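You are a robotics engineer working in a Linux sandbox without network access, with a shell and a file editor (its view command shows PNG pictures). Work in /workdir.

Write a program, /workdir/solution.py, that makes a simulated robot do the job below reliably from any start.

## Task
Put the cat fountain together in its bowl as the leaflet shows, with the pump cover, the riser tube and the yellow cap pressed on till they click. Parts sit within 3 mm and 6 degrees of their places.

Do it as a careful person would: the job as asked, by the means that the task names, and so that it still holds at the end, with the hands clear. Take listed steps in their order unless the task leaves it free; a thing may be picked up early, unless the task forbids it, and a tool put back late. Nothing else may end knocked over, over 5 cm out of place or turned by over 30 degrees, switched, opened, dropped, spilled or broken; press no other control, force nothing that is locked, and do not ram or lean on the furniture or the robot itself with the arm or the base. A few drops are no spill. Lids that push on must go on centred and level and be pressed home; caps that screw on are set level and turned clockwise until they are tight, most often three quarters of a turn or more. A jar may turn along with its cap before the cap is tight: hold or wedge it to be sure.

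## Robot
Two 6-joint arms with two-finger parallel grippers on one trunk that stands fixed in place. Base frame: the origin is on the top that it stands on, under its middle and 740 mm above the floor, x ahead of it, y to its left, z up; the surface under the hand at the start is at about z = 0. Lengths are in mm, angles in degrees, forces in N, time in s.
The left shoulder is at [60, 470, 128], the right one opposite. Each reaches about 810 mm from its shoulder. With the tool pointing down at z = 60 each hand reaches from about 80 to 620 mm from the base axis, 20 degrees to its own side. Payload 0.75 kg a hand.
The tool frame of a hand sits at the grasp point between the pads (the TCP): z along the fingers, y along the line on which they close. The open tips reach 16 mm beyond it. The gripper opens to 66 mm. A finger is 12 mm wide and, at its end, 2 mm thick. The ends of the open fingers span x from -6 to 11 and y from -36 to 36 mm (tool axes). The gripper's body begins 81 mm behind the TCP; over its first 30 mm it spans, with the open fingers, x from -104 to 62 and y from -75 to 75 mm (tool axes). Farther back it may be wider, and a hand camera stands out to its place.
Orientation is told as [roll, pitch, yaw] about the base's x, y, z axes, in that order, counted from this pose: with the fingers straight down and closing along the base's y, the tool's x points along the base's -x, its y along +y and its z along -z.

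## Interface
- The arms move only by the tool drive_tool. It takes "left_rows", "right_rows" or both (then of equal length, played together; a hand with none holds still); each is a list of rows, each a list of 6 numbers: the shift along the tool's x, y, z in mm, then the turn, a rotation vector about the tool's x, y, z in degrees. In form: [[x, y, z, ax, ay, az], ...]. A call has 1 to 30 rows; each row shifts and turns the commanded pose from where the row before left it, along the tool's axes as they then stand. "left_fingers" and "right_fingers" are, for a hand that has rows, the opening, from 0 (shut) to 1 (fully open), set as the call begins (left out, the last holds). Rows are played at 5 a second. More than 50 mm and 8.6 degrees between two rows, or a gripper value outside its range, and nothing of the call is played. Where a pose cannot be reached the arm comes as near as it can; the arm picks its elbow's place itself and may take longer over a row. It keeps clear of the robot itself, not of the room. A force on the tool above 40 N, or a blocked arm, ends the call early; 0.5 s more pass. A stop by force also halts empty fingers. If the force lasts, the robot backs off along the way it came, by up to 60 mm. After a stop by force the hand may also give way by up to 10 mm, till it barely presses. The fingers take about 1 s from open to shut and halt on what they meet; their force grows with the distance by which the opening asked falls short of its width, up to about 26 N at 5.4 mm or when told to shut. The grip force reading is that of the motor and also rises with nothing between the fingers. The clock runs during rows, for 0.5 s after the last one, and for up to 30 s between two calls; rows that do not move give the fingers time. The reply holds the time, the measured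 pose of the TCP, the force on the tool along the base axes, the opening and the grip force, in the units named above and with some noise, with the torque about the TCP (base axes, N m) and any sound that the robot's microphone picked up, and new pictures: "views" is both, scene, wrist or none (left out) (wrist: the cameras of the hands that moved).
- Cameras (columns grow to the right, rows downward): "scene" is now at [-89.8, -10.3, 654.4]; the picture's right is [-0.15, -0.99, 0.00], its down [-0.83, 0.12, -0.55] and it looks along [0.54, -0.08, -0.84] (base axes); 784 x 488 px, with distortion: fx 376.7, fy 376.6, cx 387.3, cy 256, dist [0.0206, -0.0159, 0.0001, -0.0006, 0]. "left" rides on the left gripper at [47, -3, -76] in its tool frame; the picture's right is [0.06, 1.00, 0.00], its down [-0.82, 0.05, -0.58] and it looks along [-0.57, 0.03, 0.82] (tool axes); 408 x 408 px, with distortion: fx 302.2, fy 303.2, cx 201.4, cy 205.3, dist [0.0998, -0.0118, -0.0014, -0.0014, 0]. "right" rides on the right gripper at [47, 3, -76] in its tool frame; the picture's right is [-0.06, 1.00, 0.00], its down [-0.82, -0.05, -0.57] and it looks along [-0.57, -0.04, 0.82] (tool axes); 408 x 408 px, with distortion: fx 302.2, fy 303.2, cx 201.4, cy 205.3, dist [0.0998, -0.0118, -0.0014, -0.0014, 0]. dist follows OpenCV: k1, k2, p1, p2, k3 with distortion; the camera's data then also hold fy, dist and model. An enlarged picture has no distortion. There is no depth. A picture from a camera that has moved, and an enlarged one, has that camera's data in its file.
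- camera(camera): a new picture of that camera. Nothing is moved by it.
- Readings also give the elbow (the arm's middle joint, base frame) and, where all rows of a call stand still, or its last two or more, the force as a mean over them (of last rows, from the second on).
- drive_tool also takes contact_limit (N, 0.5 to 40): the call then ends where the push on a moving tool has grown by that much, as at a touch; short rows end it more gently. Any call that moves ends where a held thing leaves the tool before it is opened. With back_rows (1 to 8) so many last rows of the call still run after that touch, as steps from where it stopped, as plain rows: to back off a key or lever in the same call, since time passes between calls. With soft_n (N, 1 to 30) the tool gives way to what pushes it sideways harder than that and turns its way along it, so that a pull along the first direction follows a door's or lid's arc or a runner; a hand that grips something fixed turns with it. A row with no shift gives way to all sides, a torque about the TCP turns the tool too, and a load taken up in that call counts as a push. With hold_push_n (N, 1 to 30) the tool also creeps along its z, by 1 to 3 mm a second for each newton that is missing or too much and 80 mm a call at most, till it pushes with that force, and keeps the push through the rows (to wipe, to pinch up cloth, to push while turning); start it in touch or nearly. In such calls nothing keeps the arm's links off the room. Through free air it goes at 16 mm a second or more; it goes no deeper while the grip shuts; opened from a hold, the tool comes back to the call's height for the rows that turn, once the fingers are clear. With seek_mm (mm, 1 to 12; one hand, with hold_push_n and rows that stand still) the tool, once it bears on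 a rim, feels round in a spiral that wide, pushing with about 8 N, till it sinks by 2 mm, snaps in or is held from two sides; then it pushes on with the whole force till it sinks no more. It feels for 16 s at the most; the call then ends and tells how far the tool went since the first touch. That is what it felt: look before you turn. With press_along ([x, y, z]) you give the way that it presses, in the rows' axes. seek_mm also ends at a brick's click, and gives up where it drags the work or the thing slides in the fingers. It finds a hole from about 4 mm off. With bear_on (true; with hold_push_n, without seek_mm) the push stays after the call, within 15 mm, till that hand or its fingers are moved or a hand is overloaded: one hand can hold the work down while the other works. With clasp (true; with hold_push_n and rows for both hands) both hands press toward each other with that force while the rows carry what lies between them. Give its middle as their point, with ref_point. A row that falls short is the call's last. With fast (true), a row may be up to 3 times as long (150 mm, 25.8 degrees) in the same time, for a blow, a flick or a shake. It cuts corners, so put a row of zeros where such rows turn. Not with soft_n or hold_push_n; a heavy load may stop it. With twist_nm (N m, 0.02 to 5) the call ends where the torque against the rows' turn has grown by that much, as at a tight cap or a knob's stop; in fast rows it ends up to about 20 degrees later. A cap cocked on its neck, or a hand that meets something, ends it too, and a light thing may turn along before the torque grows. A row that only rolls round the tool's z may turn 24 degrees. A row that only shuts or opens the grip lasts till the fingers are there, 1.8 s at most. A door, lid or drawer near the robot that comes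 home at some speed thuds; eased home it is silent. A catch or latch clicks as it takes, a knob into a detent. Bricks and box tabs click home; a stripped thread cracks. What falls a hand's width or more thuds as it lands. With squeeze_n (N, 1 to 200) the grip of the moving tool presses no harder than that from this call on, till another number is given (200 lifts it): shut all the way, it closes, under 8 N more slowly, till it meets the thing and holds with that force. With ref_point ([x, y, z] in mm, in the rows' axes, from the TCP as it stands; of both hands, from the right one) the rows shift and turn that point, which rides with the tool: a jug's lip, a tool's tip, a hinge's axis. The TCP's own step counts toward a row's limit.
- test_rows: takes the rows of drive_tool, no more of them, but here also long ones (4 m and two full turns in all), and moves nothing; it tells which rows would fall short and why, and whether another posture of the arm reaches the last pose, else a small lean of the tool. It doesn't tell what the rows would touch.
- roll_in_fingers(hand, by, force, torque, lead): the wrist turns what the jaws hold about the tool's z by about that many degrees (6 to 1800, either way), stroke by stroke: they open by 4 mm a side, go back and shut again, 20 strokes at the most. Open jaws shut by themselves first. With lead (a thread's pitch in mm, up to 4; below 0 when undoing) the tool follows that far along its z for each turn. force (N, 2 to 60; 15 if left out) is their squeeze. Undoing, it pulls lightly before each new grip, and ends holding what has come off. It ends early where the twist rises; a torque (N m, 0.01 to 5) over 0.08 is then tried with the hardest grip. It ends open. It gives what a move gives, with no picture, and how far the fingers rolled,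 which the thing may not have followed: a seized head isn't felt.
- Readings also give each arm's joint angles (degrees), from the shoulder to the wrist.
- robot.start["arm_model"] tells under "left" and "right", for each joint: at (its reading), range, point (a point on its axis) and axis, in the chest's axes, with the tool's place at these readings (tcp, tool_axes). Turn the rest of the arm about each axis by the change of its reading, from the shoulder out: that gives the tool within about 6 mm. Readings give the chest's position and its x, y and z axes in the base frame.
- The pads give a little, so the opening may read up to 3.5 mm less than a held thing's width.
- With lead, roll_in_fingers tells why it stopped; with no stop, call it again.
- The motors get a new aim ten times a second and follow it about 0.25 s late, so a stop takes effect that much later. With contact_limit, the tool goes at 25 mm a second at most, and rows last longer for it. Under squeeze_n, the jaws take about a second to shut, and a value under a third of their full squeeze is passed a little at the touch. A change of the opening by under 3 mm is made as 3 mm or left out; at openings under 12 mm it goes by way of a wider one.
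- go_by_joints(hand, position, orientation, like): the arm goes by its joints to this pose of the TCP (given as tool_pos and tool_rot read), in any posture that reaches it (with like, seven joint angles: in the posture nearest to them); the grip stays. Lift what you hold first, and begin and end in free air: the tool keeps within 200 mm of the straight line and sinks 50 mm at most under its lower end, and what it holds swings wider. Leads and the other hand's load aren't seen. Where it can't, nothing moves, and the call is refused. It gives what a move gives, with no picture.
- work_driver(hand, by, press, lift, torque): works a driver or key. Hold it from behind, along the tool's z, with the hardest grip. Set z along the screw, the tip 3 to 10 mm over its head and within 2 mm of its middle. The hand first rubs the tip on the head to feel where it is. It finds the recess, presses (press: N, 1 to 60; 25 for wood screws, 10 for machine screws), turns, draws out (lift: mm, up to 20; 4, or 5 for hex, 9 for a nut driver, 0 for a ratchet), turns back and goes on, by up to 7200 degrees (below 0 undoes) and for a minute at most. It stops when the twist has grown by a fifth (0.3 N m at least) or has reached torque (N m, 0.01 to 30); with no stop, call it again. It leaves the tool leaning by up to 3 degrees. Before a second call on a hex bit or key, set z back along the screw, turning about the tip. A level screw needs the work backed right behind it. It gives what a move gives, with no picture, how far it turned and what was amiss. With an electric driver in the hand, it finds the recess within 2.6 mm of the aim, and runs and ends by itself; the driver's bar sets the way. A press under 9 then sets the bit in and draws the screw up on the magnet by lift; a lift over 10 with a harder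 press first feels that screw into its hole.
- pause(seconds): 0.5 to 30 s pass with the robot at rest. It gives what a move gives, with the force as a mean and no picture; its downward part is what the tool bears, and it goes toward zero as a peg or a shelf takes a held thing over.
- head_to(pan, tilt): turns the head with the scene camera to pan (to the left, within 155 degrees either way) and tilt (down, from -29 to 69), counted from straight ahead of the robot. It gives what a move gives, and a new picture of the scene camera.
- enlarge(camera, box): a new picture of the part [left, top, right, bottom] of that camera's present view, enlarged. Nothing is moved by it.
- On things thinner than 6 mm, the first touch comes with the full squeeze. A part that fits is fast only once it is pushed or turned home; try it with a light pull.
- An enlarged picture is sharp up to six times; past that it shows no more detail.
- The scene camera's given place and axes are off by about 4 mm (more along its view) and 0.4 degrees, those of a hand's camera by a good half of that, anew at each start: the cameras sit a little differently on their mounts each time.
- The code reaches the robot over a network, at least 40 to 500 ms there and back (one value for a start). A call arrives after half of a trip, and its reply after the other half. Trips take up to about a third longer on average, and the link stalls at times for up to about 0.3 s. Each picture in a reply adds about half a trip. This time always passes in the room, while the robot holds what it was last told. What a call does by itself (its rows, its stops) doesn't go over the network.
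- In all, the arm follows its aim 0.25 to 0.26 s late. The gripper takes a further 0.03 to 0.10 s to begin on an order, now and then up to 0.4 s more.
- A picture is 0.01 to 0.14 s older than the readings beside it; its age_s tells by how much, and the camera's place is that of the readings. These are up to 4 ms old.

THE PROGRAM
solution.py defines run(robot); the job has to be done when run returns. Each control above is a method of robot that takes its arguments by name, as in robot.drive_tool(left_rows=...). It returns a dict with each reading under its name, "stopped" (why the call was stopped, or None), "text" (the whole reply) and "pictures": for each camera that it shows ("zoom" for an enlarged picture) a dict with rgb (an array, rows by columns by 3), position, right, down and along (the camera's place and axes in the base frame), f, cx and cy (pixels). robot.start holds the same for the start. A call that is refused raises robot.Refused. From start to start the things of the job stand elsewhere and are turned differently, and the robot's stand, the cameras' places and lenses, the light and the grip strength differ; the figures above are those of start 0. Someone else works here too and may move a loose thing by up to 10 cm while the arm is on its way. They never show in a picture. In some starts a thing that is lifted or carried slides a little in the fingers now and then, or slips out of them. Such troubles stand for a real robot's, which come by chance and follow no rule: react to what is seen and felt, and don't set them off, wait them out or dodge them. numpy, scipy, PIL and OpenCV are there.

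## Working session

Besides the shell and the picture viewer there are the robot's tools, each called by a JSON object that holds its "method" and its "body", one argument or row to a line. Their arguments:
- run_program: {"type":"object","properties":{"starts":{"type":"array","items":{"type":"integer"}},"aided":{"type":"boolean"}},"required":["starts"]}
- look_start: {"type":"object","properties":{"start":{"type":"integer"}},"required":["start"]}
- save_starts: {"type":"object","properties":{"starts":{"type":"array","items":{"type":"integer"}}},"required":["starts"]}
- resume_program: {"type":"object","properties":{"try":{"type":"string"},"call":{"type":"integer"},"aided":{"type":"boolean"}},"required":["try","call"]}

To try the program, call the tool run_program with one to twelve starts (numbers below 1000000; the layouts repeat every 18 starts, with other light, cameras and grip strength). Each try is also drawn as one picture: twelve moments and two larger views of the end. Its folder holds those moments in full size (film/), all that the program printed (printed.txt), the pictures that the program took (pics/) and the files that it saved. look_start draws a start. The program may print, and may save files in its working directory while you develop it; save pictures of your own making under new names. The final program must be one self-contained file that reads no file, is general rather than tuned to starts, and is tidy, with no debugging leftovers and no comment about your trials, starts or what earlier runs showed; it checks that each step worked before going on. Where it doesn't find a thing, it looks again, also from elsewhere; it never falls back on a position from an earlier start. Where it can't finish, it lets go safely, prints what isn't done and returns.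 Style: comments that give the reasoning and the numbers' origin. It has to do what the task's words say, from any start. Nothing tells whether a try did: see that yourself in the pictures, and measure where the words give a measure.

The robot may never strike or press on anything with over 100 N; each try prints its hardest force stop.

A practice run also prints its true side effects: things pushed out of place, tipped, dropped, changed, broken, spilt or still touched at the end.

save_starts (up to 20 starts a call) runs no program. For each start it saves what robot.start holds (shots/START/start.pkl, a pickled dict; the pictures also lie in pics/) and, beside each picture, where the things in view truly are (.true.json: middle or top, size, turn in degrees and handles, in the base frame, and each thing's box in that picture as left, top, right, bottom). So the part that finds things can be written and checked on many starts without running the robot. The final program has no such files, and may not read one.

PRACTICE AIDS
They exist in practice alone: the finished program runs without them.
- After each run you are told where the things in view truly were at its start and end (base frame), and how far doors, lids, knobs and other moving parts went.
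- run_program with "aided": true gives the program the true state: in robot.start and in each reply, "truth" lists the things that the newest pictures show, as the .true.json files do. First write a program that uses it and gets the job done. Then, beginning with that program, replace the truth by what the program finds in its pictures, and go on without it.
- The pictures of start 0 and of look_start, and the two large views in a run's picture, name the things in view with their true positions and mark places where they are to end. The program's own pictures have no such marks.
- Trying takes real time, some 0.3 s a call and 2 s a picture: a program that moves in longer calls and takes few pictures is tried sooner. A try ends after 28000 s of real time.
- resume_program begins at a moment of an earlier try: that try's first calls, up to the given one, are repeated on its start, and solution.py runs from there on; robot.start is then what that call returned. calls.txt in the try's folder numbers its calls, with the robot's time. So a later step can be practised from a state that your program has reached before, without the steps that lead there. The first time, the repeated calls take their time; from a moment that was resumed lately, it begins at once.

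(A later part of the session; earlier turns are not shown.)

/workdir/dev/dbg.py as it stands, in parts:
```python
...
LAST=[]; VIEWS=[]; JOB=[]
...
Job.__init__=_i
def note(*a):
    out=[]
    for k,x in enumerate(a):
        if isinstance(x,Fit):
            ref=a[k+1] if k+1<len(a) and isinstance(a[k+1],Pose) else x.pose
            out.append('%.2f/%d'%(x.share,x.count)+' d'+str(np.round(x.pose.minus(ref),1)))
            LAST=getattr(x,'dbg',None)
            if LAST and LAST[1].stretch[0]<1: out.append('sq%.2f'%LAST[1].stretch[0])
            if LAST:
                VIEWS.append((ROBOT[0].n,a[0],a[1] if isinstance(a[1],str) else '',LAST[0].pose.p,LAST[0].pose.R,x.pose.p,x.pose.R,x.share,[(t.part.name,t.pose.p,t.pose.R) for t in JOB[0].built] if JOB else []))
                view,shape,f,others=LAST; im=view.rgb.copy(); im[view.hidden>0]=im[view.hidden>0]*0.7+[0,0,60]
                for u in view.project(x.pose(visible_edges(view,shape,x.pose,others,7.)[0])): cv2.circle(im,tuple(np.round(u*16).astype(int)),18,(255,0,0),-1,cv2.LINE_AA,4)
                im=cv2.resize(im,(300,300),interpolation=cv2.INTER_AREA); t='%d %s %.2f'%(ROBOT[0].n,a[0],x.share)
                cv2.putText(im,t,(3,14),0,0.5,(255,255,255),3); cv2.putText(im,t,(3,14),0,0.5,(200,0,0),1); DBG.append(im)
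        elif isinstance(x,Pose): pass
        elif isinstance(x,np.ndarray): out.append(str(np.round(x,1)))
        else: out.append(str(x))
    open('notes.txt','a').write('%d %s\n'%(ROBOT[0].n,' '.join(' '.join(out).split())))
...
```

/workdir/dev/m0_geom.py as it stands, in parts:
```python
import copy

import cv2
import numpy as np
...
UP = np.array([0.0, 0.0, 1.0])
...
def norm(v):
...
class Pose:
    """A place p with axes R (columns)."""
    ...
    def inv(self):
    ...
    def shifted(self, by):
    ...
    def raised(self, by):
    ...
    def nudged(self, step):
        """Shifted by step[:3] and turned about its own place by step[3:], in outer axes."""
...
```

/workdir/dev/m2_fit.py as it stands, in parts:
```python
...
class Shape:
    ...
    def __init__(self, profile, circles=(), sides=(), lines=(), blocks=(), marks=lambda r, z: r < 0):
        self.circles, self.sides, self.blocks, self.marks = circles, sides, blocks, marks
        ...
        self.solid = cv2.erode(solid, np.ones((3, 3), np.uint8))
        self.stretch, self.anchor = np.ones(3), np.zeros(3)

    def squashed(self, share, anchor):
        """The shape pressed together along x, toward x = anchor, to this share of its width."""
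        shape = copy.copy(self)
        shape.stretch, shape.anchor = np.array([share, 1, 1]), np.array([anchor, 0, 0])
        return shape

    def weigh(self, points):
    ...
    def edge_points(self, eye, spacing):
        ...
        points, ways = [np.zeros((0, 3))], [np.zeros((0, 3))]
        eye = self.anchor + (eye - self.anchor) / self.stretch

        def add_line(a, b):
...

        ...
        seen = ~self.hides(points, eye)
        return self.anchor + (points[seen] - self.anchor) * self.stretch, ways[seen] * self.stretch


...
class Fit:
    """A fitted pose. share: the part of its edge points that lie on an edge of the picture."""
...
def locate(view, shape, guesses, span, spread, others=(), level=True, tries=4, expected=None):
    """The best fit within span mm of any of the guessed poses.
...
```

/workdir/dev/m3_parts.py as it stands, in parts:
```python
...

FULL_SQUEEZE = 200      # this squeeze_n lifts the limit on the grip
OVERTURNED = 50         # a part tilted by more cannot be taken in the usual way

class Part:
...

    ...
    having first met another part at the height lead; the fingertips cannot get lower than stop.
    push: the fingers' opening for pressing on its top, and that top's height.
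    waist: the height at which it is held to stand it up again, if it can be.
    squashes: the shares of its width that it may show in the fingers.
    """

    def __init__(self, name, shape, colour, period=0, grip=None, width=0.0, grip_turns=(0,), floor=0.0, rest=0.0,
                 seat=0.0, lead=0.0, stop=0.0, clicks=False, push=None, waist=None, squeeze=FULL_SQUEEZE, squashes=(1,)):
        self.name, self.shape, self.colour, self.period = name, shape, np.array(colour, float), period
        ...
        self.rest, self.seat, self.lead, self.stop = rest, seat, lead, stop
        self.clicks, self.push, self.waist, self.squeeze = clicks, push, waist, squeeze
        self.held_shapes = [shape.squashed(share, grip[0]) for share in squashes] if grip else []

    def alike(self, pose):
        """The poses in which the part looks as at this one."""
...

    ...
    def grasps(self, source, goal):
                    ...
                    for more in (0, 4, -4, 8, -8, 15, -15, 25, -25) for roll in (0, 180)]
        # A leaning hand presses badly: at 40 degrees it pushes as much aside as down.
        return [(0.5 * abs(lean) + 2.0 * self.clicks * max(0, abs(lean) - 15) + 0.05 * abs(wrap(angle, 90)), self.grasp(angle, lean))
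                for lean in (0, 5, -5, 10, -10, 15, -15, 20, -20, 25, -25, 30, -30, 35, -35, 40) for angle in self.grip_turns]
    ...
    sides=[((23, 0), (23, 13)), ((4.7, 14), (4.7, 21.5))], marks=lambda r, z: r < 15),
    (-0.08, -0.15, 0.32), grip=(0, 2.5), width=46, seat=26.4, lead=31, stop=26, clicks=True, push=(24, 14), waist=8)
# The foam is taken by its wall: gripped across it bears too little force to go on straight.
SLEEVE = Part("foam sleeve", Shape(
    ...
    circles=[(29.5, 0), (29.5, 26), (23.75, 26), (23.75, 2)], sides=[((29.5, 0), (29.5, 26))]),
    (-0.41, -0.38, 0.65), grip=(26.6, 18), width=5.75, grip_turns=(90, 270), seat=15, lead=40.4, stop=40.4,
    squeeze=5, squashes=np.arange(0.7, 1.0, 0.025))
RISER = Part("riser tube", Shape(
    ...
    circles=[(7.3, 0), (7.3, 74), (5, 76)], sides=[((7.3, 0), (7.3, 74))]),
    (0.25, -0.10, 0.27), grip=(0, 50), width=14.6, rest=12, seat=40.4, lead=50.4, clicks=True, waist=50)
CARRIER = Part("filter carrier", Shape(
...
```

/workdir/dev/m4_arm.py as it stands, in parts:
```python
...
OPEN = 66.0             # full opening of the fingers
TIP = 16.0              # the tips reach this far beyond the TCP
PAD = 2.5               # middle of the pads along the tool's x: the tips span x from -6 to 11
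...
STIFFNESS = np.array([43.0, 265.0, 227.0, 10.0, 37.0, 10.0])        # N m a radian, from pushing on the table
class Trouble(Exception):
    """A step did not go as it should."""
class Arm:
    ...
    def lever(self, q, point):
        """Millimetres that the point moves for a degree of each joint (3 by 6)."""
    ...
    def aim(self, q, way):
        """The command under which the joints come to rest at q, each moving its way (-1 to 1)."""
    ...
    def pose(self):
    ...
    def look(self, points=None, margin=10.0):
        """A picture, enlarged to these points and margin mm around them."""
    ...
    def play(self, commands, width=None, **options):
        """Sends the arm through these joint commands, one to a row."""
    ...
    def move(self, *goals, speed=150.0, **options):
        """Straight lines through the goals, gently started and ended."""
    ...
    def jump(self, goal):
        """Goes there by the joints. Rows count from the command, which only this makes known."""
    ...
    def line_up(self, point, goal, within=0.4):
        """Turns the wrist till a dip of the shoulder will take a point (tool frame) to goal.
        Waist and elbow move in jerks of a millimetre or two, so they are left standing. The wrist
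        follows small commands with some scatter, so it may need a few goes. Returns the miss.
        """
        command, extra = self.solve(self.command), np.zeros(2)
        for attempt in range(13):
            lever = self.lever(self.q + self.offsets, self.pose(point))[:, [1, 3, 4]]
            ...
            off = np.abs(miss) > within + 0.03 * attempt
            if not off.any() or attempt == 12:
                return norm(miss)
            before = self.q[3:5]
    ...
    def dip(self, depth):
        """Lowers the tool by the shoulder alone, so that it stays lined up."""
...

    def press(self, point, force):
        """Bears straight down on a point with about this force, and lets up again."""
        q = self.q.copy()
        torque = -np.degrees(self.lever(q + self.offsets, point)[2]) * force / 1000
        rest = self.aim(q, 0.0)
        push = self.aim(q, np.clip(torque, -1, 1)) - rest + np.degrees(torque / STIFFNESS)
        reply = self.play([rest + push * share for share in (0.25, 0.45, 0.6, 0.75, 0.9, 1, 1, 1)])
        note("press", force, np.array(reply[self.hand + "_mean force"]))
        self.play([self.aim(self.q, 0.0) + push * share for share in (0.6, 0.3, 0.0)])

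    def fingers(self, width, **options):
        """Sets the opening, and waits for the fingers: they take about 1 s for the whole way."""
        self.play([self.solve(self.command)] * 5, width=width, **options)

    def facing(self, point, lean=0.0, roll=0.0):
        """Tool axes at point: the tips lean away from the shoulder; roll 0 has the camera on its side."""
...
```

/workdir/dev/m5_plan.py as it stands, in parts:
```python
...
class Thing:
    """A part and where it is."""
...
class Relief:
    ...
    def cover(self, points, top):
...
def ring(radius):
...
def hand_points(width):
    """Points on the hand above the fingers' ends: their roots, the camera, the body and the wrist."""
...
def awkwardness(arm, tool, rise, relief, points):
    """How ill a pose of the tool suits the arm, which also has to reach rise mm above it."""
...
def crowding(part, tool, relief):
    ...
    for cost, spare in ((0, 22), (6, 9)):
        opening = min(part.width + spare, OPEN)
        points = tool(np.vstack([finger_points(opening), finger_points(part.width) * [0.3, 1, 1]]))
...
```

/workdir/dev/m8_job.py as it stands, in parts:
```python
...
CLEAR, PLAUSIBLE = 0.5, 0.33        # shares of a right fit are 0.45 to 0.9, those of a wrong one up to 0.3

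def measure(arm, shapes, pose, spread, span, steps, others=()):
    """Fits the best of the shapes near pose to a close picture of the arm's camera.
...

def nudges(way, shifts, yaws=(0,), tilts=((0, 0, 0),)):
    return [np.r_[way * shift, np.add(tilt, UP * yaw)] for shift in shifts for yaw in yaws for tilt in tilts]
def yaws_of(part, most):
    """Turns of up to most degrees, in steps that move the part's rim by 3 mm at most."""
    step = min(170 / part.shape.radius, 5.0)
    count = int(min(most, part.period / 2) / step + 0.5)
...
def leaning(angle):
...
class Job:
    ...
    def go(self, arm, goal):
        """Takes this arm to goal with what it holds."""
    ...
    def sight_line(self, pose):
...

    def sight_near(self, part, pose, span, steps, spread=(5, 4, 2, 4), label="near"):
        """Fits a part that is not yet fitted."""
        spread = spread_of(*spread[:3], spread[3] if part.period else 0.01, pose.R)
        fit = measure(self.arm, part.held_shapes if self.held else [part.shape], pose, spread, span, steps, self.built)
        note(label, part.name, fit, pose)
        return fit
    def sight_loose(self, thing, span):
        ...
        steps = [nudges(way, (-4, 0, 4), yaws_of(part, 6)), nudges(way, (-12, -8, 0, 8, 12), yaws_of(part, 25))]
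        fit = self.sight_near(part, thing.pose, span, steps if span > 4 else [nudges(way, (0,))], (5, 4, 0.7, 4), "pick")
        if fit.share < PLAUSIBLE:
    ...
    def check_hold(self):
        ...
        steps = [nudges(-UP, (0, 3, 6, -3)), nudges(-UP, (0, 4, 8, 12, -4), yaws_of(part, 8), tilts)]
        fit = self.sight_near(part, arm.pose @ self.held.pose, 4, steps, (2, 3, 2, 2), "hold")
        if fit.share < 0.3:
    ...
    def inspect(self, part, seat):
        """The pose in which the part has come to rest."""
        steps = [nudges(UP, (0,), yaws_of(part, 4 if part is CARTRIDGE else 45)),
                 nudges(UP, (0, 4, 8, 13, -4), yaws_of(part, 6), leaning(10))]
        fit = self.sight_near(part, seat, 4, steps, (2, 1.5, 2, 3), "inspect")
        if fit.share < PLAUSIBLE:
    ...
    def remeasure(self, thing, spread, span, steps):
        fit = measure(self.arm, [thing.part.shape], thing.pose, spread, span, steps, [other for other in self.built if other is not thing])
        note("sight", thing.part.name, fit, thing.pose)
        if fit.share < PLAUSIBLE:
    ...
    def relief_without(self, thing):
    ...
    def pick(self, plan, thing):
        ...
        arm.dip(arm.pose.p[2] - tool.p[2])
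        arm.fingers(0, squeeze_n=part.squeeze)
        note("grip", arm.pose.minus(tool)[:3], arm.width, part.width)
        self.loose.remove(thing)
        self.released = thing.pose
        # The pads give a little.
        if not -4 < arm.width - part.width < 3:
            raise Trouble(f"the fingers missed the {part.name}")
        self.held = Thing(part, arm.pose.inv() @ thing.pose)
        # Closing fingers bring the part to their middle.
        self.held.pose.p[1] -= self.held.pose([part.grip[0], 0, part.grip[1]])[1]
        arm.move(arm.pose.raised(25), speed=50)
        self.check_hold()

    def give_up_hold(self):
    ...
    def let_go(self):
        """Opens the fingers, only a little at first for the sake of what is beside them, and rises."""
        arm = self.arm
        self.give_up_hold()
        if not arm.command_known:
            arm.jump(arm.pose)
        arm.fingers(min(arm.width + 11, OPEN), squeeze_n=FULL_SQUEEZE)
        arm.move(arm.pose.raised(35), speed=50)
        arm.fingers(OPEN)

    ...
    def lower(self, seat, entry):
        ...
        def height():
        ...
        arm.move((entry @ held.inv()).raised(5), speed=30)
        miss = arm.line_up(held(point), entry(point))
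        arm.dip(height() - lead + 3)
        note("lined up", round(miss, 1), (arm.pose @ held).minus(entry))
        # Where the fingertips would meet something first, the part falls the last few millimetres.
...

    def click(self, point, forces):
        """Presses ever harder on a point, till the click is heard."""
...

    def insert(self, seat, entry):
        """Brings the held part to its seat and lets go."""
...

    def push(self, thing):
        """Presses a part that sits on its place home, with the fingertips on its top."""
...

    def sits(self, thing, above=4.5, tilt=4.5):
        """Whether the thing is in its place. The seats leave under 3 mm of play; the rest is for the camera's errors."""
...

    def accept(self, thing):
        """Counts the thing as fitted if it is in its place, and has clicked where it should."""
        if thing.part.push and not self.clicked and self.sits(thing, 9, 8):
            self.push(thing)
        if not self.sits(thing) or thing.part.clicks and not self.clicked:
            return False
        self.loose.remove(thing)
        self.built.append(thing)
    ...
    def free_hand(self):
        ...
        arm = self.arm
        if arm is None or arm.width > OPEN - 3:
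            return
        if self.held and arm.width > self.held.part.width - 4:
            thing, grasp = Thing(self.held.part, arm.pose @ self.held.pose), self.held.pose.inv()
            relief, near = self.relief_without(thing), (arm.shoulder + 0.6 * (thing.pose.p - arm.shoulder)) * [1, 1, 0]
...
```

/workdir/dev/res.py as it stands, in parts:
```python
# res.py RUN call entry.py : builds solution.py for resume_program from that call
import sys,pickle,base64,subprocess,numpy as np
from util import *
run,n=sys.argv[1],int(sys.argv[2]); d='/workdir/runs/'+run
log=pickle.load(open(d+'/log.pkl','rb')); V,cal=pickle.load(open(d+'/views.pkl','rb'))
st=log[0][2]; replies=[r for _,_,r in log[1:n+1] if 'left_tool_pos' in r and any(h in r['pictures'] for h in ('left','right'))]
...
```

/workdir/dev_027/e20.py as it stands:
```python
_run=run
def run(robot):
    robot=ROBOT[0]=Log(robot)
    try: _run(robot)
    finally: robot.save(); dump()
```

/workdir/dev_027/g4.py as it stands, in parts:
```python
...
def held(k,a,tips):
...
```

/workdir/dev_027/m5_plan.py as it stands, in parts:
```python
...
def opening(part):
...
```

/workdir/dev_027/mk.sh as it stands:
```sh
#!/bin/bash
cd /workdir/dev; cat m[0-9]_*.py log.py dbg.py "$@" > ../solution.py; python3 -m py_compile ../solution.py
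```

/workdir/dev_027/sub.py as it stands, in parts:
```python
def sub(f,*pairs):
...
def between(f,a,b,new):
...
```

```bash
cd /workdir/dev; cp -r /workdir/dev /workdir/dev_032; cat > /tmp/p.py <<'EOF'
from sub import *
sub('m0_geom.py',("import copy\n\n",""))
sub('m2_fit.py',
("""        self.stretch, self.anchor = np.ones(3), np.zeros(3)

    def squashed(self, share, anchor):
        \"\"\"The shape pressed together along x, toward x = anchor, to this share of its width.\"\"\"
        shape = copy.copy(self)
        shape.stretch, shape.anchor = np.array([share, 1, 1]), np.array([anchor, 0, 0])
        return shape
""",""),
("        eye = self.anchor + (eye - self.anchor) / self.stretch\n",""),
("        return self.anchor + (points[seen] - self.anchor) * self.stretch, ways[seen] * self.stretch","        return points[seen], ways[seen]"))
sub('dbg.py',("            if LAST and LAST[1].stretch[0]<1: out.append('sq%.2f'%LAST[1].stretch[0])\n",""),
("def note(*a):\n","import sys\ndef note(*a):\n    if a[0]=='near': a=({'sight_loose':'pick','check_hold':'hold'}.get(sys._getframe(2).f_code.co_name,sys._getframe(2).f_code.co_name),)+a[1:]\n"))
sub('m3_parts.py',
("FULL_SQUEEZE = 200      # this squeeze_n lifts the limit on the grip\n",""),
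("    squashes: the shares of its width that it may show in the fingers.\n","    hollow: it is held from inside, by opening the fingers.\n"),
("waist=None, squeeze=FULL_SQUEEZE, squashes=(1,)):","waist=None, hollow=False):"),
("""        self.clicks, self.push, self.waist, self.squeeze = clicks, push, waist, squeeze
        self.held_shapes = [shape.squashed(share, grip[0]) for share in squashes] if grip else []
""","""        self.push, self.waist, self.hollow = push, waist, hollow
"""),
("clicks=False, ",""),("clicks=True, push","push"),("clicks=True, waist=50","push=(8, 76), waist=50"),
("    push: the fingers' opening for pressing on its top, and that top's height.\n","    push: for a part that clicks, the fingers' opening for pressing on its top, and that top's height.\n"),
("""        # A leaning hand presses badly: at 40 degrees it pushes as much aside as down.
        return [(0.5 * abs(lean) + 2.0 * self.clicks * max(0, abs(lean) - 15) + 0.05""",
"""        # The fingers are wedges, which have a poor hold inside a ring if they lean much.
        return [(0.5 * abs(lean) + 2.0 * self.hollow * max(0, abs(lean) - 15) + 0.05"""),
("# The foam is taken by its wall: gripped across it bears too little force to go on straight.","# The foam is held from inside: any grip from outside squashes it, and then it does not go over the cover."),
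("""grip=(26.6, 18), width=5.75, grip_turns=(90, 270), seat=15, lead=40.4, stop=40.4,
    squeeze=5, squashes=np.arange(0.7, 1.0, 0.025))""","grip=(0, 18), width=35, seat=15, lead=40.4, stop=40.4, hollow=True)"),
("""    def alike(self, pose):""","""    def opening(self, spare):
        \"\"\"The fingers' opening that clears it by spare mm.\"\"\"
        return self.width - 11 if self.hollow else min(self.width + spare, OPEN)

    def fills(self, width):
        \"\"\"Whether fingers that halt at this width have it. The pads give a little; in a ring the depth counts too.\"\"\"
        return abs(width - self.width) < 7 if self.hollow else -4 < width - self.width < 3

    def alike(self, pose):"""))
between('m4_arm.py','    def press(self','    def fingers(self','''    def press(self, point, force):
        """Bears straight down on a point with about this force.

        It lets up in the same call: under a lasting push the soft wrist creeps aside.
        """
        torque = -np.degrees(self.lever(self.q + self.offsets, point)[2]) * force / 1000
        rest = self.aim(self.q, 0.0)
        push = self.aim(self.q, np.clip(torque, -1, 1)) - rest + np.degrees(torque / STIFFNESS)
        self.play([rest + push * share for share in (0.5, 1.0, 1.0, 0.3, 0.0)])

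''')
sub('m4_arm.py',
("""    def fingers(self, width, **options):""","""    def fingers(self, width):"""),
("* 5, width=width, **options)","* 5, width=width)"),
(" so it may need a few goes. Returns the miss."," so it may need a few goes."),
("        for attempt in range(13):","        for attempt in range(12):"),
("""            if not off.any() or attempt == 12:
                return norm(miss)""","""            if not off.any():
                return"""))
sub('m5_plan.py',("opening = min(part.width + spare, OPEN)","opening = part.opening(spare)"))
f='m8_job.py'
between(f,'def measure(','def nudges(','''def measure(arm, shape, pose, spread, span, steps, others):
    """Fits the shape near pose to a close picture of the arm's camera.

    steps: lists of nudges to the pose to start from; a list is tried only if those before it fit badly.
    """
    view = arm.look(pose(shape.corners), span + 8)
    best = Fit(pose)
    for step in steps:
        fit = locate(view, shape, [pose.nudged(nudge) for nudge in step], span, spread,
                     [other.solid for other in others], level=False, tries=4 + len(step) // 20, expected=pose)
        best = max(best, fit, key=lambda fit: fit.merit)
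        if best.merit > CLEAR:
            break
    return best


''')
sub(f,(', spread=(5, 4, 2, 4), label="near"):',', spread=(5, 4, 2, 4)):'),
("part.held_shapes if self.held else [part.shape]","part.shape"),("note(label, part.name",'note("near", part.name'),
(', (5, 4, 0.7, 4), "pick")',', (5, 4, 0.7, 4))'),(', (2, 3, 2, 2), "hold")',', (2, 3, 2, 2))'),(', (2, 1.5, 2, 3), "inspect")',', (2, 1.5, 2, 3))'),
("""                 nudges(UP, (0, 4, 8, 13, -4), yaws_of(part, 6), leaning(10))]""",
"""                 nudges(UP, (0, 4, 8, 13, -4), yaws_of(part, 6), leaning(10)), nudges(UP, (8, 13, 18), [0], ring(22))]"""),
("""        fit = measure(self.arm, [thing.part.shape], thing.pose, spread, span, steps, [other for other in self.built if other is not thing])
""","""        # A part that went askew may lie on top of it.
        others = [other for other in self.things if other is not thing and norm((other.pose.p - thing.pose.p)[:2]) < 80]
        fit = measure(self.arm, thing.part.shape, thing.pose, spread, span, steps, others)
"""),
("        arm.fingers(0, squeeze_n=part.squeeze)\n","        arm.fingers(OPEN if part.hollow else 0)\n"),
("""        # The pads give a little.
        if not -4 < arm.width - part.width < 3:
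""","""        if not part.fills(arm.width):
"""),
("""        arm = self.arm
        self.give_up_hold()
        if not arm.command_known:
            arm.jump(arm.pose)
        arm.fingers(min(arm.width + 11, OPEN), squeeze_n=FULL_SQUEEZE)
""","""        arm = self.arm
        slack = self.held.part.opening(11) if self.held else min(arm.width + 11, OPEN)
        self.give_up_hold()
        if not arm.command_known:
            arm.jump(arm.pose)
        arm.fingers(slack)
"""),
("""        miss = arm.line_up(held(point), entry(point))""","""        arm.line_up(held(point), entry(point))"""),
('note("lined up", round(miss, 1), ','note("lined up", '),
("""                self.give_up_hold()
                if part.clicks:
                    # From about 25 N on a part slides up the fingers. The long riser has room for that,
                    # and needs them round it to stay upright; the others are then pressed from above.
                    self.click(seat.p, (10, 17) if part.push else (10, 17, 24, 30, 35))
""",""),
("""        if thing.part.push and not self.clicked and self.sits(thing, 9, 8):
            self.push(thing)
        if not self.sits(thing) or thing.part.clicks and not self.clicked:
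            return False
""","""        if self.needs_push(thing):
            self.push(thing)
        if not self.is_home(thing):
            return False
"""),
("""    def accept(self, thing):
        \"\"\"Counts the thing as fitted if it is in its place, and has clicked where it should.\"\"\"
""","""    def is_home(self, thing):
        return self.sits(thing) and (self.clicked or not thing.part.push)

    def needs_push(self, thing):
        return thing.part.push and self.sits(thing, 9, 8) and not self.is_home(thing)

    def accept(self, thing):
        \"\"\"Counts the thing as fitted if it is in its place, and has clicked where it should.\"\"\"
"""),
("""        if arm is None or arm.width > OPEN - 3:
            return
        if self.held and arm.width > self.held.part.width - 4:
""","""        if self.held and not self.held.part.fills(arm.width):
            self.give_up_hold()
        if arm is None or arm.width > OPEN - 3:
            return
        if self.held:
"""))
between(f,'    def click(self','    def insert(self','')
between(f,'    def push(self','    def sits(self','''    def pusher(self, thing):
        """The arm, the pose of its tool and the point of its tips for pressing on the thing's top."""
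        relief, options = self.relief_without(thing), []
        for arm in self.rig.arms:
            for lean in range(0, 36, 5):
                for roll in (0, 45, -45, 90, -90):
                    axes = arm.facing(thing.pose.p, lean, roll)
                    # Leaning tips touch with their lower corner.
                    point = np.array([PAD - 6 * np.tanh(20 * axes[2, 0]), 0, TIP])
                    tool = Pose(thing.pose([0, 0, thing.part.push[1]]), axes) @ Pose(-point)
                    options.append((lean + awkwardness(arm, tool, 40, relief, hand_points(OPEN)), arm, tool, point))
        cost, arm, tool, point = min(options, key=lambda option: option[0])
        if cost == np.inf:
            raise Trouble(f"no hand can press on the {thing.part.name}")
        return arm, tool, point

    def push(self, thing):
        """Presses a part home, ever harder. The fingertips bear on its top: gripped, it would slide up them."""
        part, (width, height) = thing.part, thing.part.push
        arm, tool, point = self.pusher(thing)
        self.go(arm, tool.raised(40))
        thing.pose = self.inspect(part, thing.pose)
        # The last of these forces comes close to the robot's stop at 40 N.
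        for force in (18, 24, 30, 34):
            if not self.needs_push(thing):
                return
            # A picture tells distance worst, but the top's height is known: about 1 mm above where it clicks.
            top = thing.pose([0, 0, height])
            way = self.sight_line(Pose(top))
            top += way / way[2] * np.clip(self.built[0].pose.p[2] + part.seat + height + 1 - top[2], -3, 3)
            tool = tool.shifted(top - tool(point))
            arm.move(tool.raised(part.shape.height - height + 15), speed=60, width=width)
            arm.move(tool.raised(6), speed=30)
            arm.line_up(point, top)
            arm.dip(arm.pose(point)[2] - top[2] + 3)
            note("push", force, arm.hand, round(180 - tool.tilt), arm.pose(point) - top, arm.force)
            arm.press(top, force)
            note("pushed", arm.pose(point) - top)
            arm.move(arm.pose.raised(30), speed=50)
            arm.move(tool.raised(35), speed=20, width=OPEN)
            arm.jump(arm.pose)
            thing.pose = self.inspect(part, thing.pose)

''')
EOF
PYTHONPATH=. python3 /tmp/p.py; grep -n "clicks\|squeeze\|FULL_" m*.py; ./mk.sh e20.py; cat tplan.py
```

```text
m3_parts.py:47:    push: for a part that clicks, the fingers' opening for pressing on its top, and that top's height.
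m4_arm.py:273:        self.snaps = 0          # how many clicks the microphone has picked up
m8_job.py:61:        self.snaps = 0          # the clicks heard before this step
m8_job.py:513:            # A picture tells distance worst, but the top's height is known: about 1 mm above where it clicks.
from lib import *
import lib,time,sys
exec(open('dbg.py').read().split('_print=print')[0]); lib.note=lambda *a:None
log=loadlog('009_start0'); rig=rig_of(log,CAL0); Job.allows=lambda s,p:True
for s in map(int,sys.argv[1:]):
    job=Job.__new__(Job); job.rig=rig; T=true_things(truth(s))
    job.built=[t for t in T if t.part is BOWL]; job.loose=[t for t in T if t.part not in (BOWL,HOLDER)]; row=[]; t0=time.time(); job.holder=job.lying(RISER)[0].pose.p
    for part,under in STEPS:
        seats=job.seats(part); rise=job.rise(part)
        plan,t=max([(job.plan(t,seats,rise),t) for t in job.lying(part)],key=lambda o:o[0].cost if o[0] else -1)
        row.append('  ---  ' if plan is None else '%s%2d c%-2d'%(plan.arm.hand[0],round(180-plan.grasp.tilt),plan.cost))
        if plan is None or plan.cost>15 and part is not RISER:
            c,f=job.relay(t,seats,rise); row[-1]+='(%.0f)'%(c)
        job.loose.remove(t); job.built.append(Thing(part,plan.goal if plan else seats[0]))
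    print('%2d'%s,' '.join(row),round(time.time()-t0),flush=True)
```

```bash
cd /workdir/dev; cat > /tmp/p.py <<'EOF'
from sub import *
f='m8_job.py'
sub(f,("        slack = self.held.part.opening(11) if self.held else min(arm.width + 11, OPEN)\n","        slack = arm.width + (-11 if self.held and self.held.part.hollow else 11)\n"),
("""        self.released = thing.pose
        if not part.fills(arm.width):
            raise Trouble(f"the fingers missed the {part.name}")
        self.held = Thing(part, arm.pose.inv() @ thing.pose)
""","""        self.held = Thing(part, arm.pose.inv() @ thing.pose)
        if not part.fills(arm.width):
            self.let_go()
            raise Trouble(f"the fingers missed the {part.name}")
"""))
EOF
PYTHONPATH=. python3 /tmp/p.py; ./mk.sh e20.py; (python3 tplan.py 0 1 2 3 4 5 6 7 8 > /tmp/t1.txt &  python3 tplan.py 9 10 11 12 13 14 15 16 17 > /tmp/t2.txt; wait); cat /tmp/t1.txt /tmp/t2.txt
```

```text
 0 r 0 c0  r 0 c1  r 0 c0  r 0 c0  l30 c23 l30 c27(13) l35 c28(21) r 5 c12 r 0 c0  r 0 c0  r 0 c0  16
 1 r 0 c1  r 0 c1  r 0 c0  l10 c5  l10 c5  l10 c8  l10 c13 r 0 c10 r 5 c4  r 5 c3  l10 c6  2
 2 r 0 c0  r 0 c1  r 0 c0  l 5 c3  l10 c5  l10 c7  l 5 c9  r 0 c3  r 0 c0  r 0 c0  l10 c5  2
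 3 r 0 c0  r 0 c2  r 0 c0  l10 c16(12) l20 c18 l20 c23(21) l20 c20(28) r 0 c10 r 0 c0  r 0 c0  r 0 c2  20
 4 r 0 c0  l10 c7  r 0 c0  r 0 c0  l10 c9  l10 c12 l10 c16(24) r 0 c11 r 0 c0  r 0 c0  l10 c9  6
 5 r 0 c0  l30 c28(12) r 0 c0  r 0 c0  r25 c26 l35 c34(12) l35 c39(20) r 0 c9  r 0 c0  r 0 c1  l35 c28(12) 26
 6 r 0 c0  l10 c9  r 0 c0  r 0 c0  l10 c11 l10 c12 l10 c15(27) r 0 c8  r 0 c0  r 0 c0  l15 c15(14) 9
 7 r 0 c0  l15 c17(17) r 0 c0  l 0 c1  l 0 c0  l 0 c1  r 0 c10 l 5 c5  r 0 c2  r 0 c2  l 0 c0  4
 8 l10 c8  l10 c5  r10 c6  l10 c5  l10 c7  l10 c9  l10 c15(24)   ---  (27) r10 c13 r10 c14 l10 c10 8
 9 r 0 c0  l10 c11 r 0 c0  r 5 c7  l10 c12 l10 c15(15) l10 c18(22) r 0 c11 r 0 c0  r 0 c6  l10 c13 17
10 r 0 c0  r 0 c0  r 0 c0  r 0 c0  l25 c20 l25 c24(12) l20 c36(21) r 0 c9  r 0 c0  r 0 c0  l25 c20(12) 25
11 r 0 c0  r 0 c2  r 0 c0  l20 c38(12) r10 c8  l30 c29(21) l25 c51(29) r 0 c11 r 0 c0  r 0 c0  l30 c26(13) 24
12 r 0 c0  r 0 c2  r 0 c0  l20 c34(12) l30 c23 l30 c28(16) l25 c43(21) r 0 c10 r 0 c0  r 0 c0  l30 c23(12) 24
13 r 0 c0  l30 c37(12) r 0 c0  r 0 c0  r20 c17 r10 c11 l35 c31(14) r 0 c3  r 0 c0  r 0 c0  l35 c38(12) 11
14 r 5 c9  l10 c16(21) r10 c6  r10 c7  l20 c17 l20 c21(24) l20 c20(21) r30 c34(36) r10 c13 r10 c13 l20 c17(24) 36
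15 r 0 c0  l30 c35(13) r 0 c0  l30 c65(12) r 5 c5  r25 c22(16) r 5 c3    ---  (17) r 0 c0  r 0 c0  r 0 c2  21
16 r 0 c0  r 0 c6  r 0 c0  r 0 c1  l35 c26 l35 c31(16) l35 c32(17) r 0 c4  r 0 c0  r 0 c0  r 0 c1  16
17 r 0 c0  r 0 c0  r 0 c0  l25 c46(12) l35 c25 l35 c31(30) l35 c31(14) r 0 c2  r 0 c0  r 0 c0  r10 c8  17
```

{"method": "run_program", "body": {
  "starts": [48,50,52,57]
}}

```text
start 48: the program ran to its end; ended at 1016 s after 619 calls; force stops 0; side effects: none; picture: runs/037_start48/film.png
truly, at the start (base frame, mm): fountain bowl middle [317.0, -102.0, 36.0], turned -95.0 degrees; fountain pump middle [135.0, -214.0, 11.0], turned -88.0 degrees; impeller middle [264.0, 29.0, 11.0], turned 131.0 degrees; foam sleeve middle [18.0, 231.0, 13.0], turned -132.0 degrees; filter carrier middle [430.0, 88.0, 11.0], turned -90.0 degrees; filter cartridge middle [452.0, -561.0, 10.0], turned -75.0 degrees; filter cartridge middle [332.0, 292.0, 10.0], turned -96.0 degrees; drinking dish middle [397.0, -333.0, 11.0], turned 3.0 degrees; fountain flower middle [206.0, -366.0, 9.0], turned -65.0 degrees; pump cover middle [279.0, -551.0, 12.0], turned 47.0 degrees; riser tube middle [127.0, 173.0, 50.0], turned -63.0 degrees; bubbler cap middle [282.0, 405.0, 8.0], turned 102.0 degrees; drying holder middle [139.0, 150.0, 14.0], turned -63.0 degrees; leaflet middle [660.0, -206.0, 133.0], turned -84.0 degrees
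truly, at the end (base frame, mm): fountain bowl middle [317.0, -102.0, 36.0], turned -95.0 degrees; filter carrier middle [317.0, -103.0, 55.0], turned -119.0 degrees; filter cartridge middle [285.0, -84.0, 57.0], turned 60.0 degrees; drinking dish middle [317.0, -103.0, 77.0], turned 31.0 degrees; fountain flower middle [317.0, -103.0, 97.0], turned -56.0 degrees; pump cover middle [317.0, -102.0, 38.0], turned 126.0 degrees; bubbler cap middle [317.0, -102.0, 116.0], turned 12.0 degrees; drying holder middle [139.0, 150.0, 14.0], turned -63.0 degrees
619 The fountain is put together.

start 50: the program ran to its end; ended at 949 s after 550 calls; force stops 0; side effects: none; picture: runs/037_start50/film.png
truly, at the start (base frame, mm): fountain bowl middle [401.0, -11.0, 36.0], turned -94.0 degrees; fountain pump middle [48.0, -280.0, 11.0], turned -65.0 degrees; impeller middle [506.0, 370.0, 11.0], turned 163.0 degrees; foam sleeve middle [251.0, -46.0, 13.0], turned 179.0 degrees; filter carrier middle [390.0, 178.0, 11.0], turned -88.0 degrees; filter cartridge middle [526.0, -402.0, 10.0], turned -40.0 degrees; filter cartridge middle [358.0, 420.0, 10.0], turned 69.0 degrees; drinking dish middle [415.0, -205.0, 11.0], turned -90.0 degrees; fountain flower middle [247.0, -233.0, 9.0], turned -176.0 degrees; pump cover middle [295.0, -394.0, 12.0], turned -162.0 degrees; riser tube middle [209.0, 192.0, 50.0], turned -61.0 degrees; bubbler cap middle [112.0, 248.0, 8.0], turned 158.0 degrees; drying holder middle [222.0, 169.0, 14.0], turned -61.0 degrees; leaflet middle [619.0, 109.0, 133.0], turned -88.0 degrees
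truly, at the end (base frame, mm): fountain bowl middle [401.0, -11.0, 36.0], turned -94.0 degrees; foam sleeve middle [401.0, -11.0, 28.0], turned 179.0 degrees; filter carrier middle [400.0, -11.0, 55.0], turned -75.0 degrees; filter cartridge middle [439.0, -2.0, 57.0], turned -76.0 degrees; drinking dish middle [401.0, -11.0, 77.0], turned -76.0 degrees; fountain flower middle [401.0, -11.0, 97.0], turned 164.0 degrees; bubbler cap middle [401.0, -11.0, 116.0], turned -19.0 degrees; drying holder middle [222.0, 169.0, 14.0], turned -62.0 degrees
190 Trouble: the foam sleeve is not where it was
550 The fountain is put together.

start 52: the program ran to its end; ended at 919 s after 522 calls; force stops 0; side effects: none; picture: runs/037_start52/film.png
truly, at the start (base frame, mm): fountain bowl middle [360.0, -100.0, 36.0], turned -90.0 degrees; fountain pump middle [201.0, -100.0, 11.0], turned 65.0 degrees; impeller middle [492.0, -103.0, 11.0], turned 59.0 degrees; foam sleeve middle [98.0, 70.0, 13.0], turned 74.0 degrees; filter carrier middle [404.0, 114.0, 11.0], turned -86.0 degrees; filter cartridge middle [515.0, -556.0, 10.0], turned 96.0 degrees; filter cartridge middle [421.0, 343.0, 10.0], turned -105.0 degrees; drinking dish middle [361.0, -323.0, 11.0], turned -83.0 degrees; fountain flower middle [355.0, -495.0, 9.0], turned -27.0 degrees; pump cover middle [151.0, -229.0, 12.0], turned 139.0 degrees; riser tube middle [264.0, 174.0, 50.0], turned -92.0 degrees; bubbler cap middle [217.0, -20.0, 8.0], turned -111.0 degrees; drying holder middle [263.0, 148.0, 14.0], turned -92.0 degrees; leaflet middle [656.0, -173.0, 133.0], turned -84.0 degrees
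truly, at the end (base frame, mm): fountain bowl middle [360.0, -100.0, 36.0], turned -90.0 degrees; fountain pump middle [360.0, -100.0, 19.0], turned 31.0 degrees; filter cartridge middle [331.0, -73.0, 57.0], turned 46.0 degrees; drinking dish middle [359.0, -100.0, 77.0], turned -74.0 degrees; fountain flower middle [359.0, -100.0, 97.0], turned 45.0 degrees; bubbler cap middle [360.0, -100.0, 116.0], turned 145.0 degrees; drying holder middle [263.0, 148.0, 14.0], turned -92.0 degrees
522 The fountain is put together.

start 57: the program ran to its end; ended at 1105 s after 577 calls; force stops 0; side effects: none; picture: runs/037_start57/film.png
truly, at the start (base frame, mm): fountain bowl middle [325.0, -66.0, 36.0], turned 91.0 degrees; fountain pump middle [177.0, -6.0, 11.0], turned 94.0 degrees; impeller middle [109.0, 79.0, 11.0], turned 159.0 degrees; foam sleeve middle [137.0, 201.0, 13.0], turned -179.0 degrees; filter carrier middle [351.0, 135.0, 11.0], turned -84.0 degrees; filter cartridge middle [353.0, -411.0, 10.0], turned 174.0 degrees; filter cartridge middle [381.0, 334.0, 10.0], turned -152.0 degrees; drinking dish middle [365.0, -255.0, 11.0], turned -90.0 degrees; fountain flower middle [42.0, -334.0, 9.0], turned -103.0 degrees; pump cover middle [163.0, -125.0, 12.0], turned 69.0 degrees; riser tube middle [215.0, 188.0, 50.0], turned -91.0 degrees; bubbler cap middle [86.0, -51.0, 8.0], turned 179.0 degrees; leaflet middle [578.0, 58.0, 133.0], turned -90.0 degrees; drying holder middle [214.0, 162.0, 14.0], turned -91.0 degrees
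truly, at the end (base frame, mm): fountain bowl middle [325.0, -66.0, 36.0], turned 91.0 degrees; filter carrier middle [326.0, -66.0, 55.0], turned -117.0 degrees; filter cartridge middle [294.0, -48.0, 57.0], turned 63.0 degrees; drinking dish middle [326.0, -66.0, 77.0], turned -57.0 degrees; fountain flower middle [326.0, -66.0, 97.0], turned -148.0 degrees; bubbler cap middle [325.0, -66.0, 116.0], turned -97.0 degrees; drying holder middle [214.0, 162.0, 14.0], turned -91.0 degrees
577 The fountain is put together.
```

```bash
cd /workdir/dev; for s in 48 50 52 57; do echo == $s; grep -E 'push|heard|>>>|inspect (pump cover|riser|yellow|foam)' ../runs/037_start$s/notes.txt | cut -c1-120; done
```

```text
== 48
143 inspect pump cover 0.67/430 d[ 0.7 0.6 0.6 -0. 0.1 0. ]
146 inspect pump cover 0.71/430 d[ 0.1 -0.1 0.3 -0. -0. 0. ]
155 push 18 right 0 [ 0.1 -0.3 -0.2] [-0.2 -0.4 4. ]
156 heard snap
156 pushed [-0.8 -1.2 -1.1]
160 inspect pump cover 0.76/429 d[-0.4 -0.2 -1.4 0. -0. -0. ]
242 inspect foam sleeve 0.88/377 d[-0.8 -1.4 -0.4 0. 0.1 0. ]
290 inspect riser tube 0.83/257 d[-0. -0.2 0.8 -0.1 0. 0. ]
295 inspect riser tube 0.81/236 d[ 0.2 -0.1 0.5 0.3 -0.1 -0. ]
298 push 18 right 0 [-0.2 0.3 -0.2] [-2. -1.7 4.2]
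299 heard snap
299 pushed [-0.9 -0.6 -0.9]
303 inspect riser tube 0.79/234 d[-0.2 0.3 -1.1 0. -0.1 -0. ]
599 inspect yellow cap 0.90/278 d[ 0.5 0.3 0.7 0.3 0. -0. ]
602 inspect yellow cap 0.88/278 d[ 0.2 -0.1 -0.2 -0.1 0. 0. ]
613 push 18 right 0 [ 0. 0.1 -0.5] [-2. -1.2 1.9]
614 heard snap
614 pushed [-0.3 -0.8 -1.5]
618 inspect yellow cap 0.89/276 d[-0.5 0.3 -1.2 -0.1 -0.1 -0. ]
619 >>> The fountain is put together.
== 50
166 inspect pump cover 0.66/439 d[0. 0.3 0.8 0.1 0. 0. ]
169 inspect pump cover 0.71/434 d[ 0.3 -0. 0.2 -0.1 0. 0. ]
177 push 18 right 10 [ 0.7 0.8 -0.1] [-1.2 -2.8 3.1]
178 heard snap
178 pushed [ 0.3 0.2 -0.2]
182 inspect pump cover 0.69/432 d[-0.5 -0.2 -1.3 -0. -0. 0. ]
190 >>> Trouble: the foam sleeve is not where it was
237 inspect foam sleeve 0.88/373 d[-0.3 -0.2 -0.4 0.1 0.1 -0. ]
275 inspect riser tube 0.84/254 d[-0.2 0.5 0.6 -0.1 0.3 -0. ]
281 inspect riser tube 0.78/237 d[ 0.7 -0.7 1.8 0.5 0. -0. ]
289 push 18 right 15 [1.4 0.4 1.7] [-1.5 -1.9 2.8]
290 heard snap
290 pushed [ 0.3 -0.8 0.9]
294 inspect riser tube 0.80/233 d[-0.1 -0.3 -1.1 0. 0. -0. ]
526 inspect yellow cap 0.94/261 d[ 0.4 0.5 1.9 -0.2 0.2 -0. ]
531 inspect yellow cap 0.86/281 d[ 0.1 -0.8 0.2 0.1 -0. -0. ]
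544 push 18 right 15 [1.5 0.7 1. ] [0.5 0.8 4.4]
545 heard snap
545 pushed [1.3 0.2 0.1]
549 inspect yellow cap 0.84/276 d[-0.2 -0. -1.1 0. -0. -0. ]
550 >>> The fountain is put together.
== 52
156 inspect pump cover 0.71/430 d[ 0.2 -0.2 1.2 -0. 0.1 0. ]
159 inspect pump cover 0.69/427 d[-0.1 0.2 -0.2 0.1 -0.1 -0. ]
163 push 18 right 0 [1. 0.3 0.1] [-1. -1.8 2.9]
164 heard snap
164 pushed [ 0.9 0.1 -1.1]
168 inspect pump cover 0.74/425 d[-0.3 0. -1.2 0. 0.2 0. ]
202 inspect foam sleeve 0.88/370 d[-0.9 -0.3 -0.3 -0. 0.1 0. ]
237 inspect riser tube 0.83/251 d[0.2 0.1 0.9 0. 0. 0. ]
242 inspect riser tube 0.80/235 d[ 0.3 0.1 0.3 0.3 -0.2 -0. ]
245 push 18 right 0 [-1. -0.4 -0.3] [-2.6 -2. 3.7]
246 heard snap
246 pushed [-1.7 -1. -0.8]
250 inspect riser tube 0.80/234 d[-0.6 -0.2 -1.2 -0. 0. 0. ]
510 inspect yellow cap 0.90/278 d[ 0.6 0.3 1.7 0.2 0. -0. ]
513 inspect yellow cap 0.89/278 d[ 0.2 0.2 0.1 -0. 0. 0. ]
516 push 18 right 0 [0.2 0.2 0.4] [-1.1 -1.3 3.7]
517 heard snap
517 pushed [ 0. -0.3 -0.5]
521 inspect yellow cap 0.90/275 d[-0.1 -0.6 -1.2 -0. 0. 0. ]
522 >>> The fountain is put together.
== 57
142 inspect pump cover 0.72/430 d[ 0.2 0.2 1. -0.1 0.1 0. ]
145 inspect pump cover 0.79/429 d[ 0.1 -0.2 -0.3 0.1 -0.1 -0. ]
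154 push 18 right 0 [0.6 1.1 0.2] [-0.9 -1. 5.8]
155 heard snap
155 pushed [ 0.2 0.6 -0.7]
159 inspect pump cover 0.78/428 d[-0.4 -0.4 -0.8 -0. 0.1 0. ]
220 inspect foam sleeve 0.88/374 d[-0.9 -0.4 -0.2 -0. 0. 0. ]
264 inspect riser tube 0.85/250 d[ 0.1 -0.1 0.6 0.1 0.1 -0. ]
269 inspect riser tube 0.82/236 d[-0.3 -0. 0.4 0.2 -0.2 -0. ]
273 push 18 right 0 [0.4 1.3 0.4] [-1.1 -2.5 4.2]
274 heard snap
274 pushed [ 0.8 1.3 -0.8]
278 inspect riser tube 0.82/236 d[-0.3 0.2 -0.9 0. -0. -0. ]
560 inspect yellow cap 0.88/282 d[-0.3 -0.4 2. -0.1 0.1 0. ]
563 inspect yellow cap 0.88/278 d[-0.2 0.1 0. 0. 0. -0. ]
571 push 18 right 0 [-0.1 -0.6 1.1] [-2.2 -2.8 4.1]
572 heard snap
572 pushed [-0.7 -0.7 -0.2]
576 inspect yellow cap 0.88/278 d[-0.2 -0.1 -1.4 0.2 -0.1 0. ]
577 >>> The fountain is put together.
```

View /workdir/runs/037_start48/film.png

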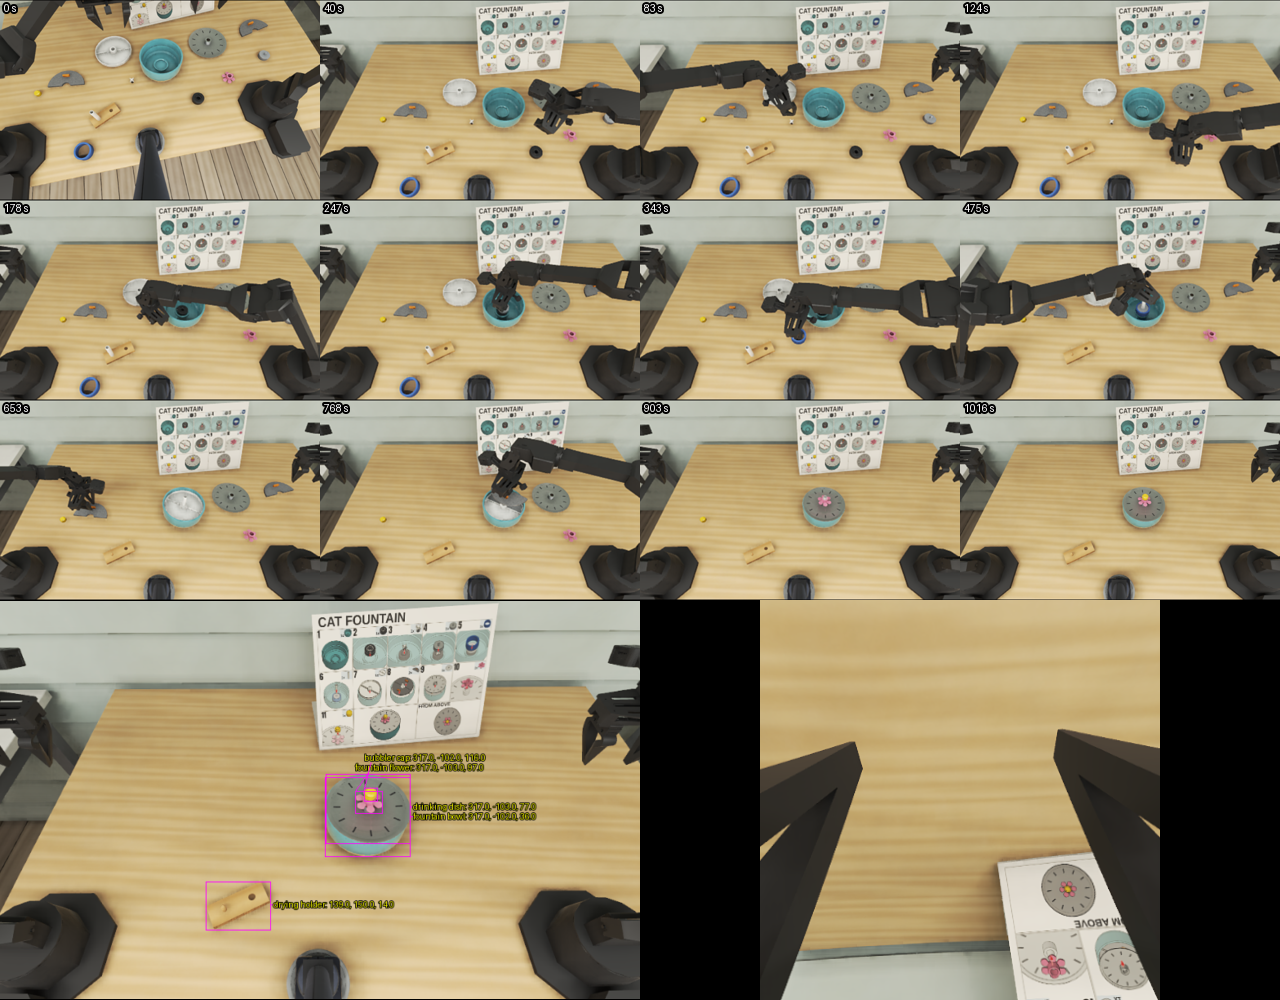

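```bash
cd /workdir/dev; cat slips.py; python3 slips.py 2>&1 | tail -30 | cut -c1-200
```

```text
import pickle,glob,numpy as np,re,collections,sys
C=collections.Counter()
for d in sorted(glob.glob('/workdir/runs/*/log.pkl')):
    name=d.split('/')[-2]
    if name[:3]<(sys.argv[1] if len(sys.argv)>1 else '015'): continue
    L=pickle.load(open(d,'rb')); reach=[]
    for k,(n,kw,r) in enumerate(L):
        if r.get('stopped'):
            h='left' if 'left' in r['stopped'][:32] else 'right'
            print(name,k,n,r['clock'],r['stopped'][:75],r[h+'_tool_pos'],r.get('heard'))
        if n!='test_rows' and 'out of reach' in r.get('text',''): reach.append(k)
    if reach: print(name,'reach',reach[:12],len(reach))
015_start0 110 drive_tool 231.0 stopped in row 2 (right hand): the held thing left the tool; the commanded  [179.9, -91.7, 27.5] None
018_start0 33 drive_tool 112.4 stopped in row 6 (right hand): the held thing left the tool; the commanded  [241.8, -279.7, 48.3] None
019_start0 35 drive_tool 116.3 stopped in row 11 (right hand): the held thing left the tool; the commanded [355.3, -87.6, 101.1] None
025_start13 52 drive_tool 132.8 stopped in row 7 (right hand): the held thing left the tool; the commanded  [430.9, -596.4, 49.4] None
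025_start13 536 drive_tool 854.4 stopped in row 8 (left hand): the held thing left the tool; the commanded p [311.4, -133.6, 111.5] None
027_start43 320 drive_tool 585.2 stopped in row 5 (left hand): the held thing left the tool; the commanded p [335.5, 298.4, 75.9] None
027_start43 reach [186] 1
027_start44 reach [416, 418, 419, 431, 453, 454, 466, 487, 488, 500, 521, 522] 13
027_start45 reach [183] 1
027_start46 521 drive_tool 838.6 stopped in row 8 (left hand): the force on the tool passed its limit at 41  [353.7, -46.5, 122.5] None
028_start48 592 drive_tool 931.7 stopped in row 6 (right hand): the held thing left the tool; the commanded  [400.4, -331.5, 50.9] None
028_start48 622 drive_tool 974.2 stopped in row 7 (right hand): the held thing left the tool; the commanded  [383.5, -227.9, 123.5] None
028_start51 359 drive_tool 639.6 stopped in row 15 (right hand): the held thing left the tool; the commanded [384.9, -341.8, 126.4] None
028_start52 461 drive_tool 770.3 stopped in row 5 (right hand): the held thing left the tool; the commanded  [118.6, -96.7, 66.3] None
028_start52 526 drive_tool 865.8 stopped in row 6 (right hand): the held thing left the tool; the commanded  [361.4, -322.5, 51.5] None
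032_start50 273 drive_tool 461.9 stopped in row 7 (left hand): the held thing left the tool; the commanded p [383.1, 33.1, 42.1] None
032_start52 58 drive_tool 137.4 stopped in row 10 (right hand): the held thing left the tool; the commanded [361.5, -99.2, 110.8] None
032_start52 437 drive_tool 729.2 stopped in row 8 (left hand): the held thing left the tool; the commanded p [352.6, -55.7, 48.8] None
033_start50 63 drive_tool 719.9 stopped in row 4 (right hand): the force on the tool passed its limit at 43 [399.0, -9.1, 135.3] None
```

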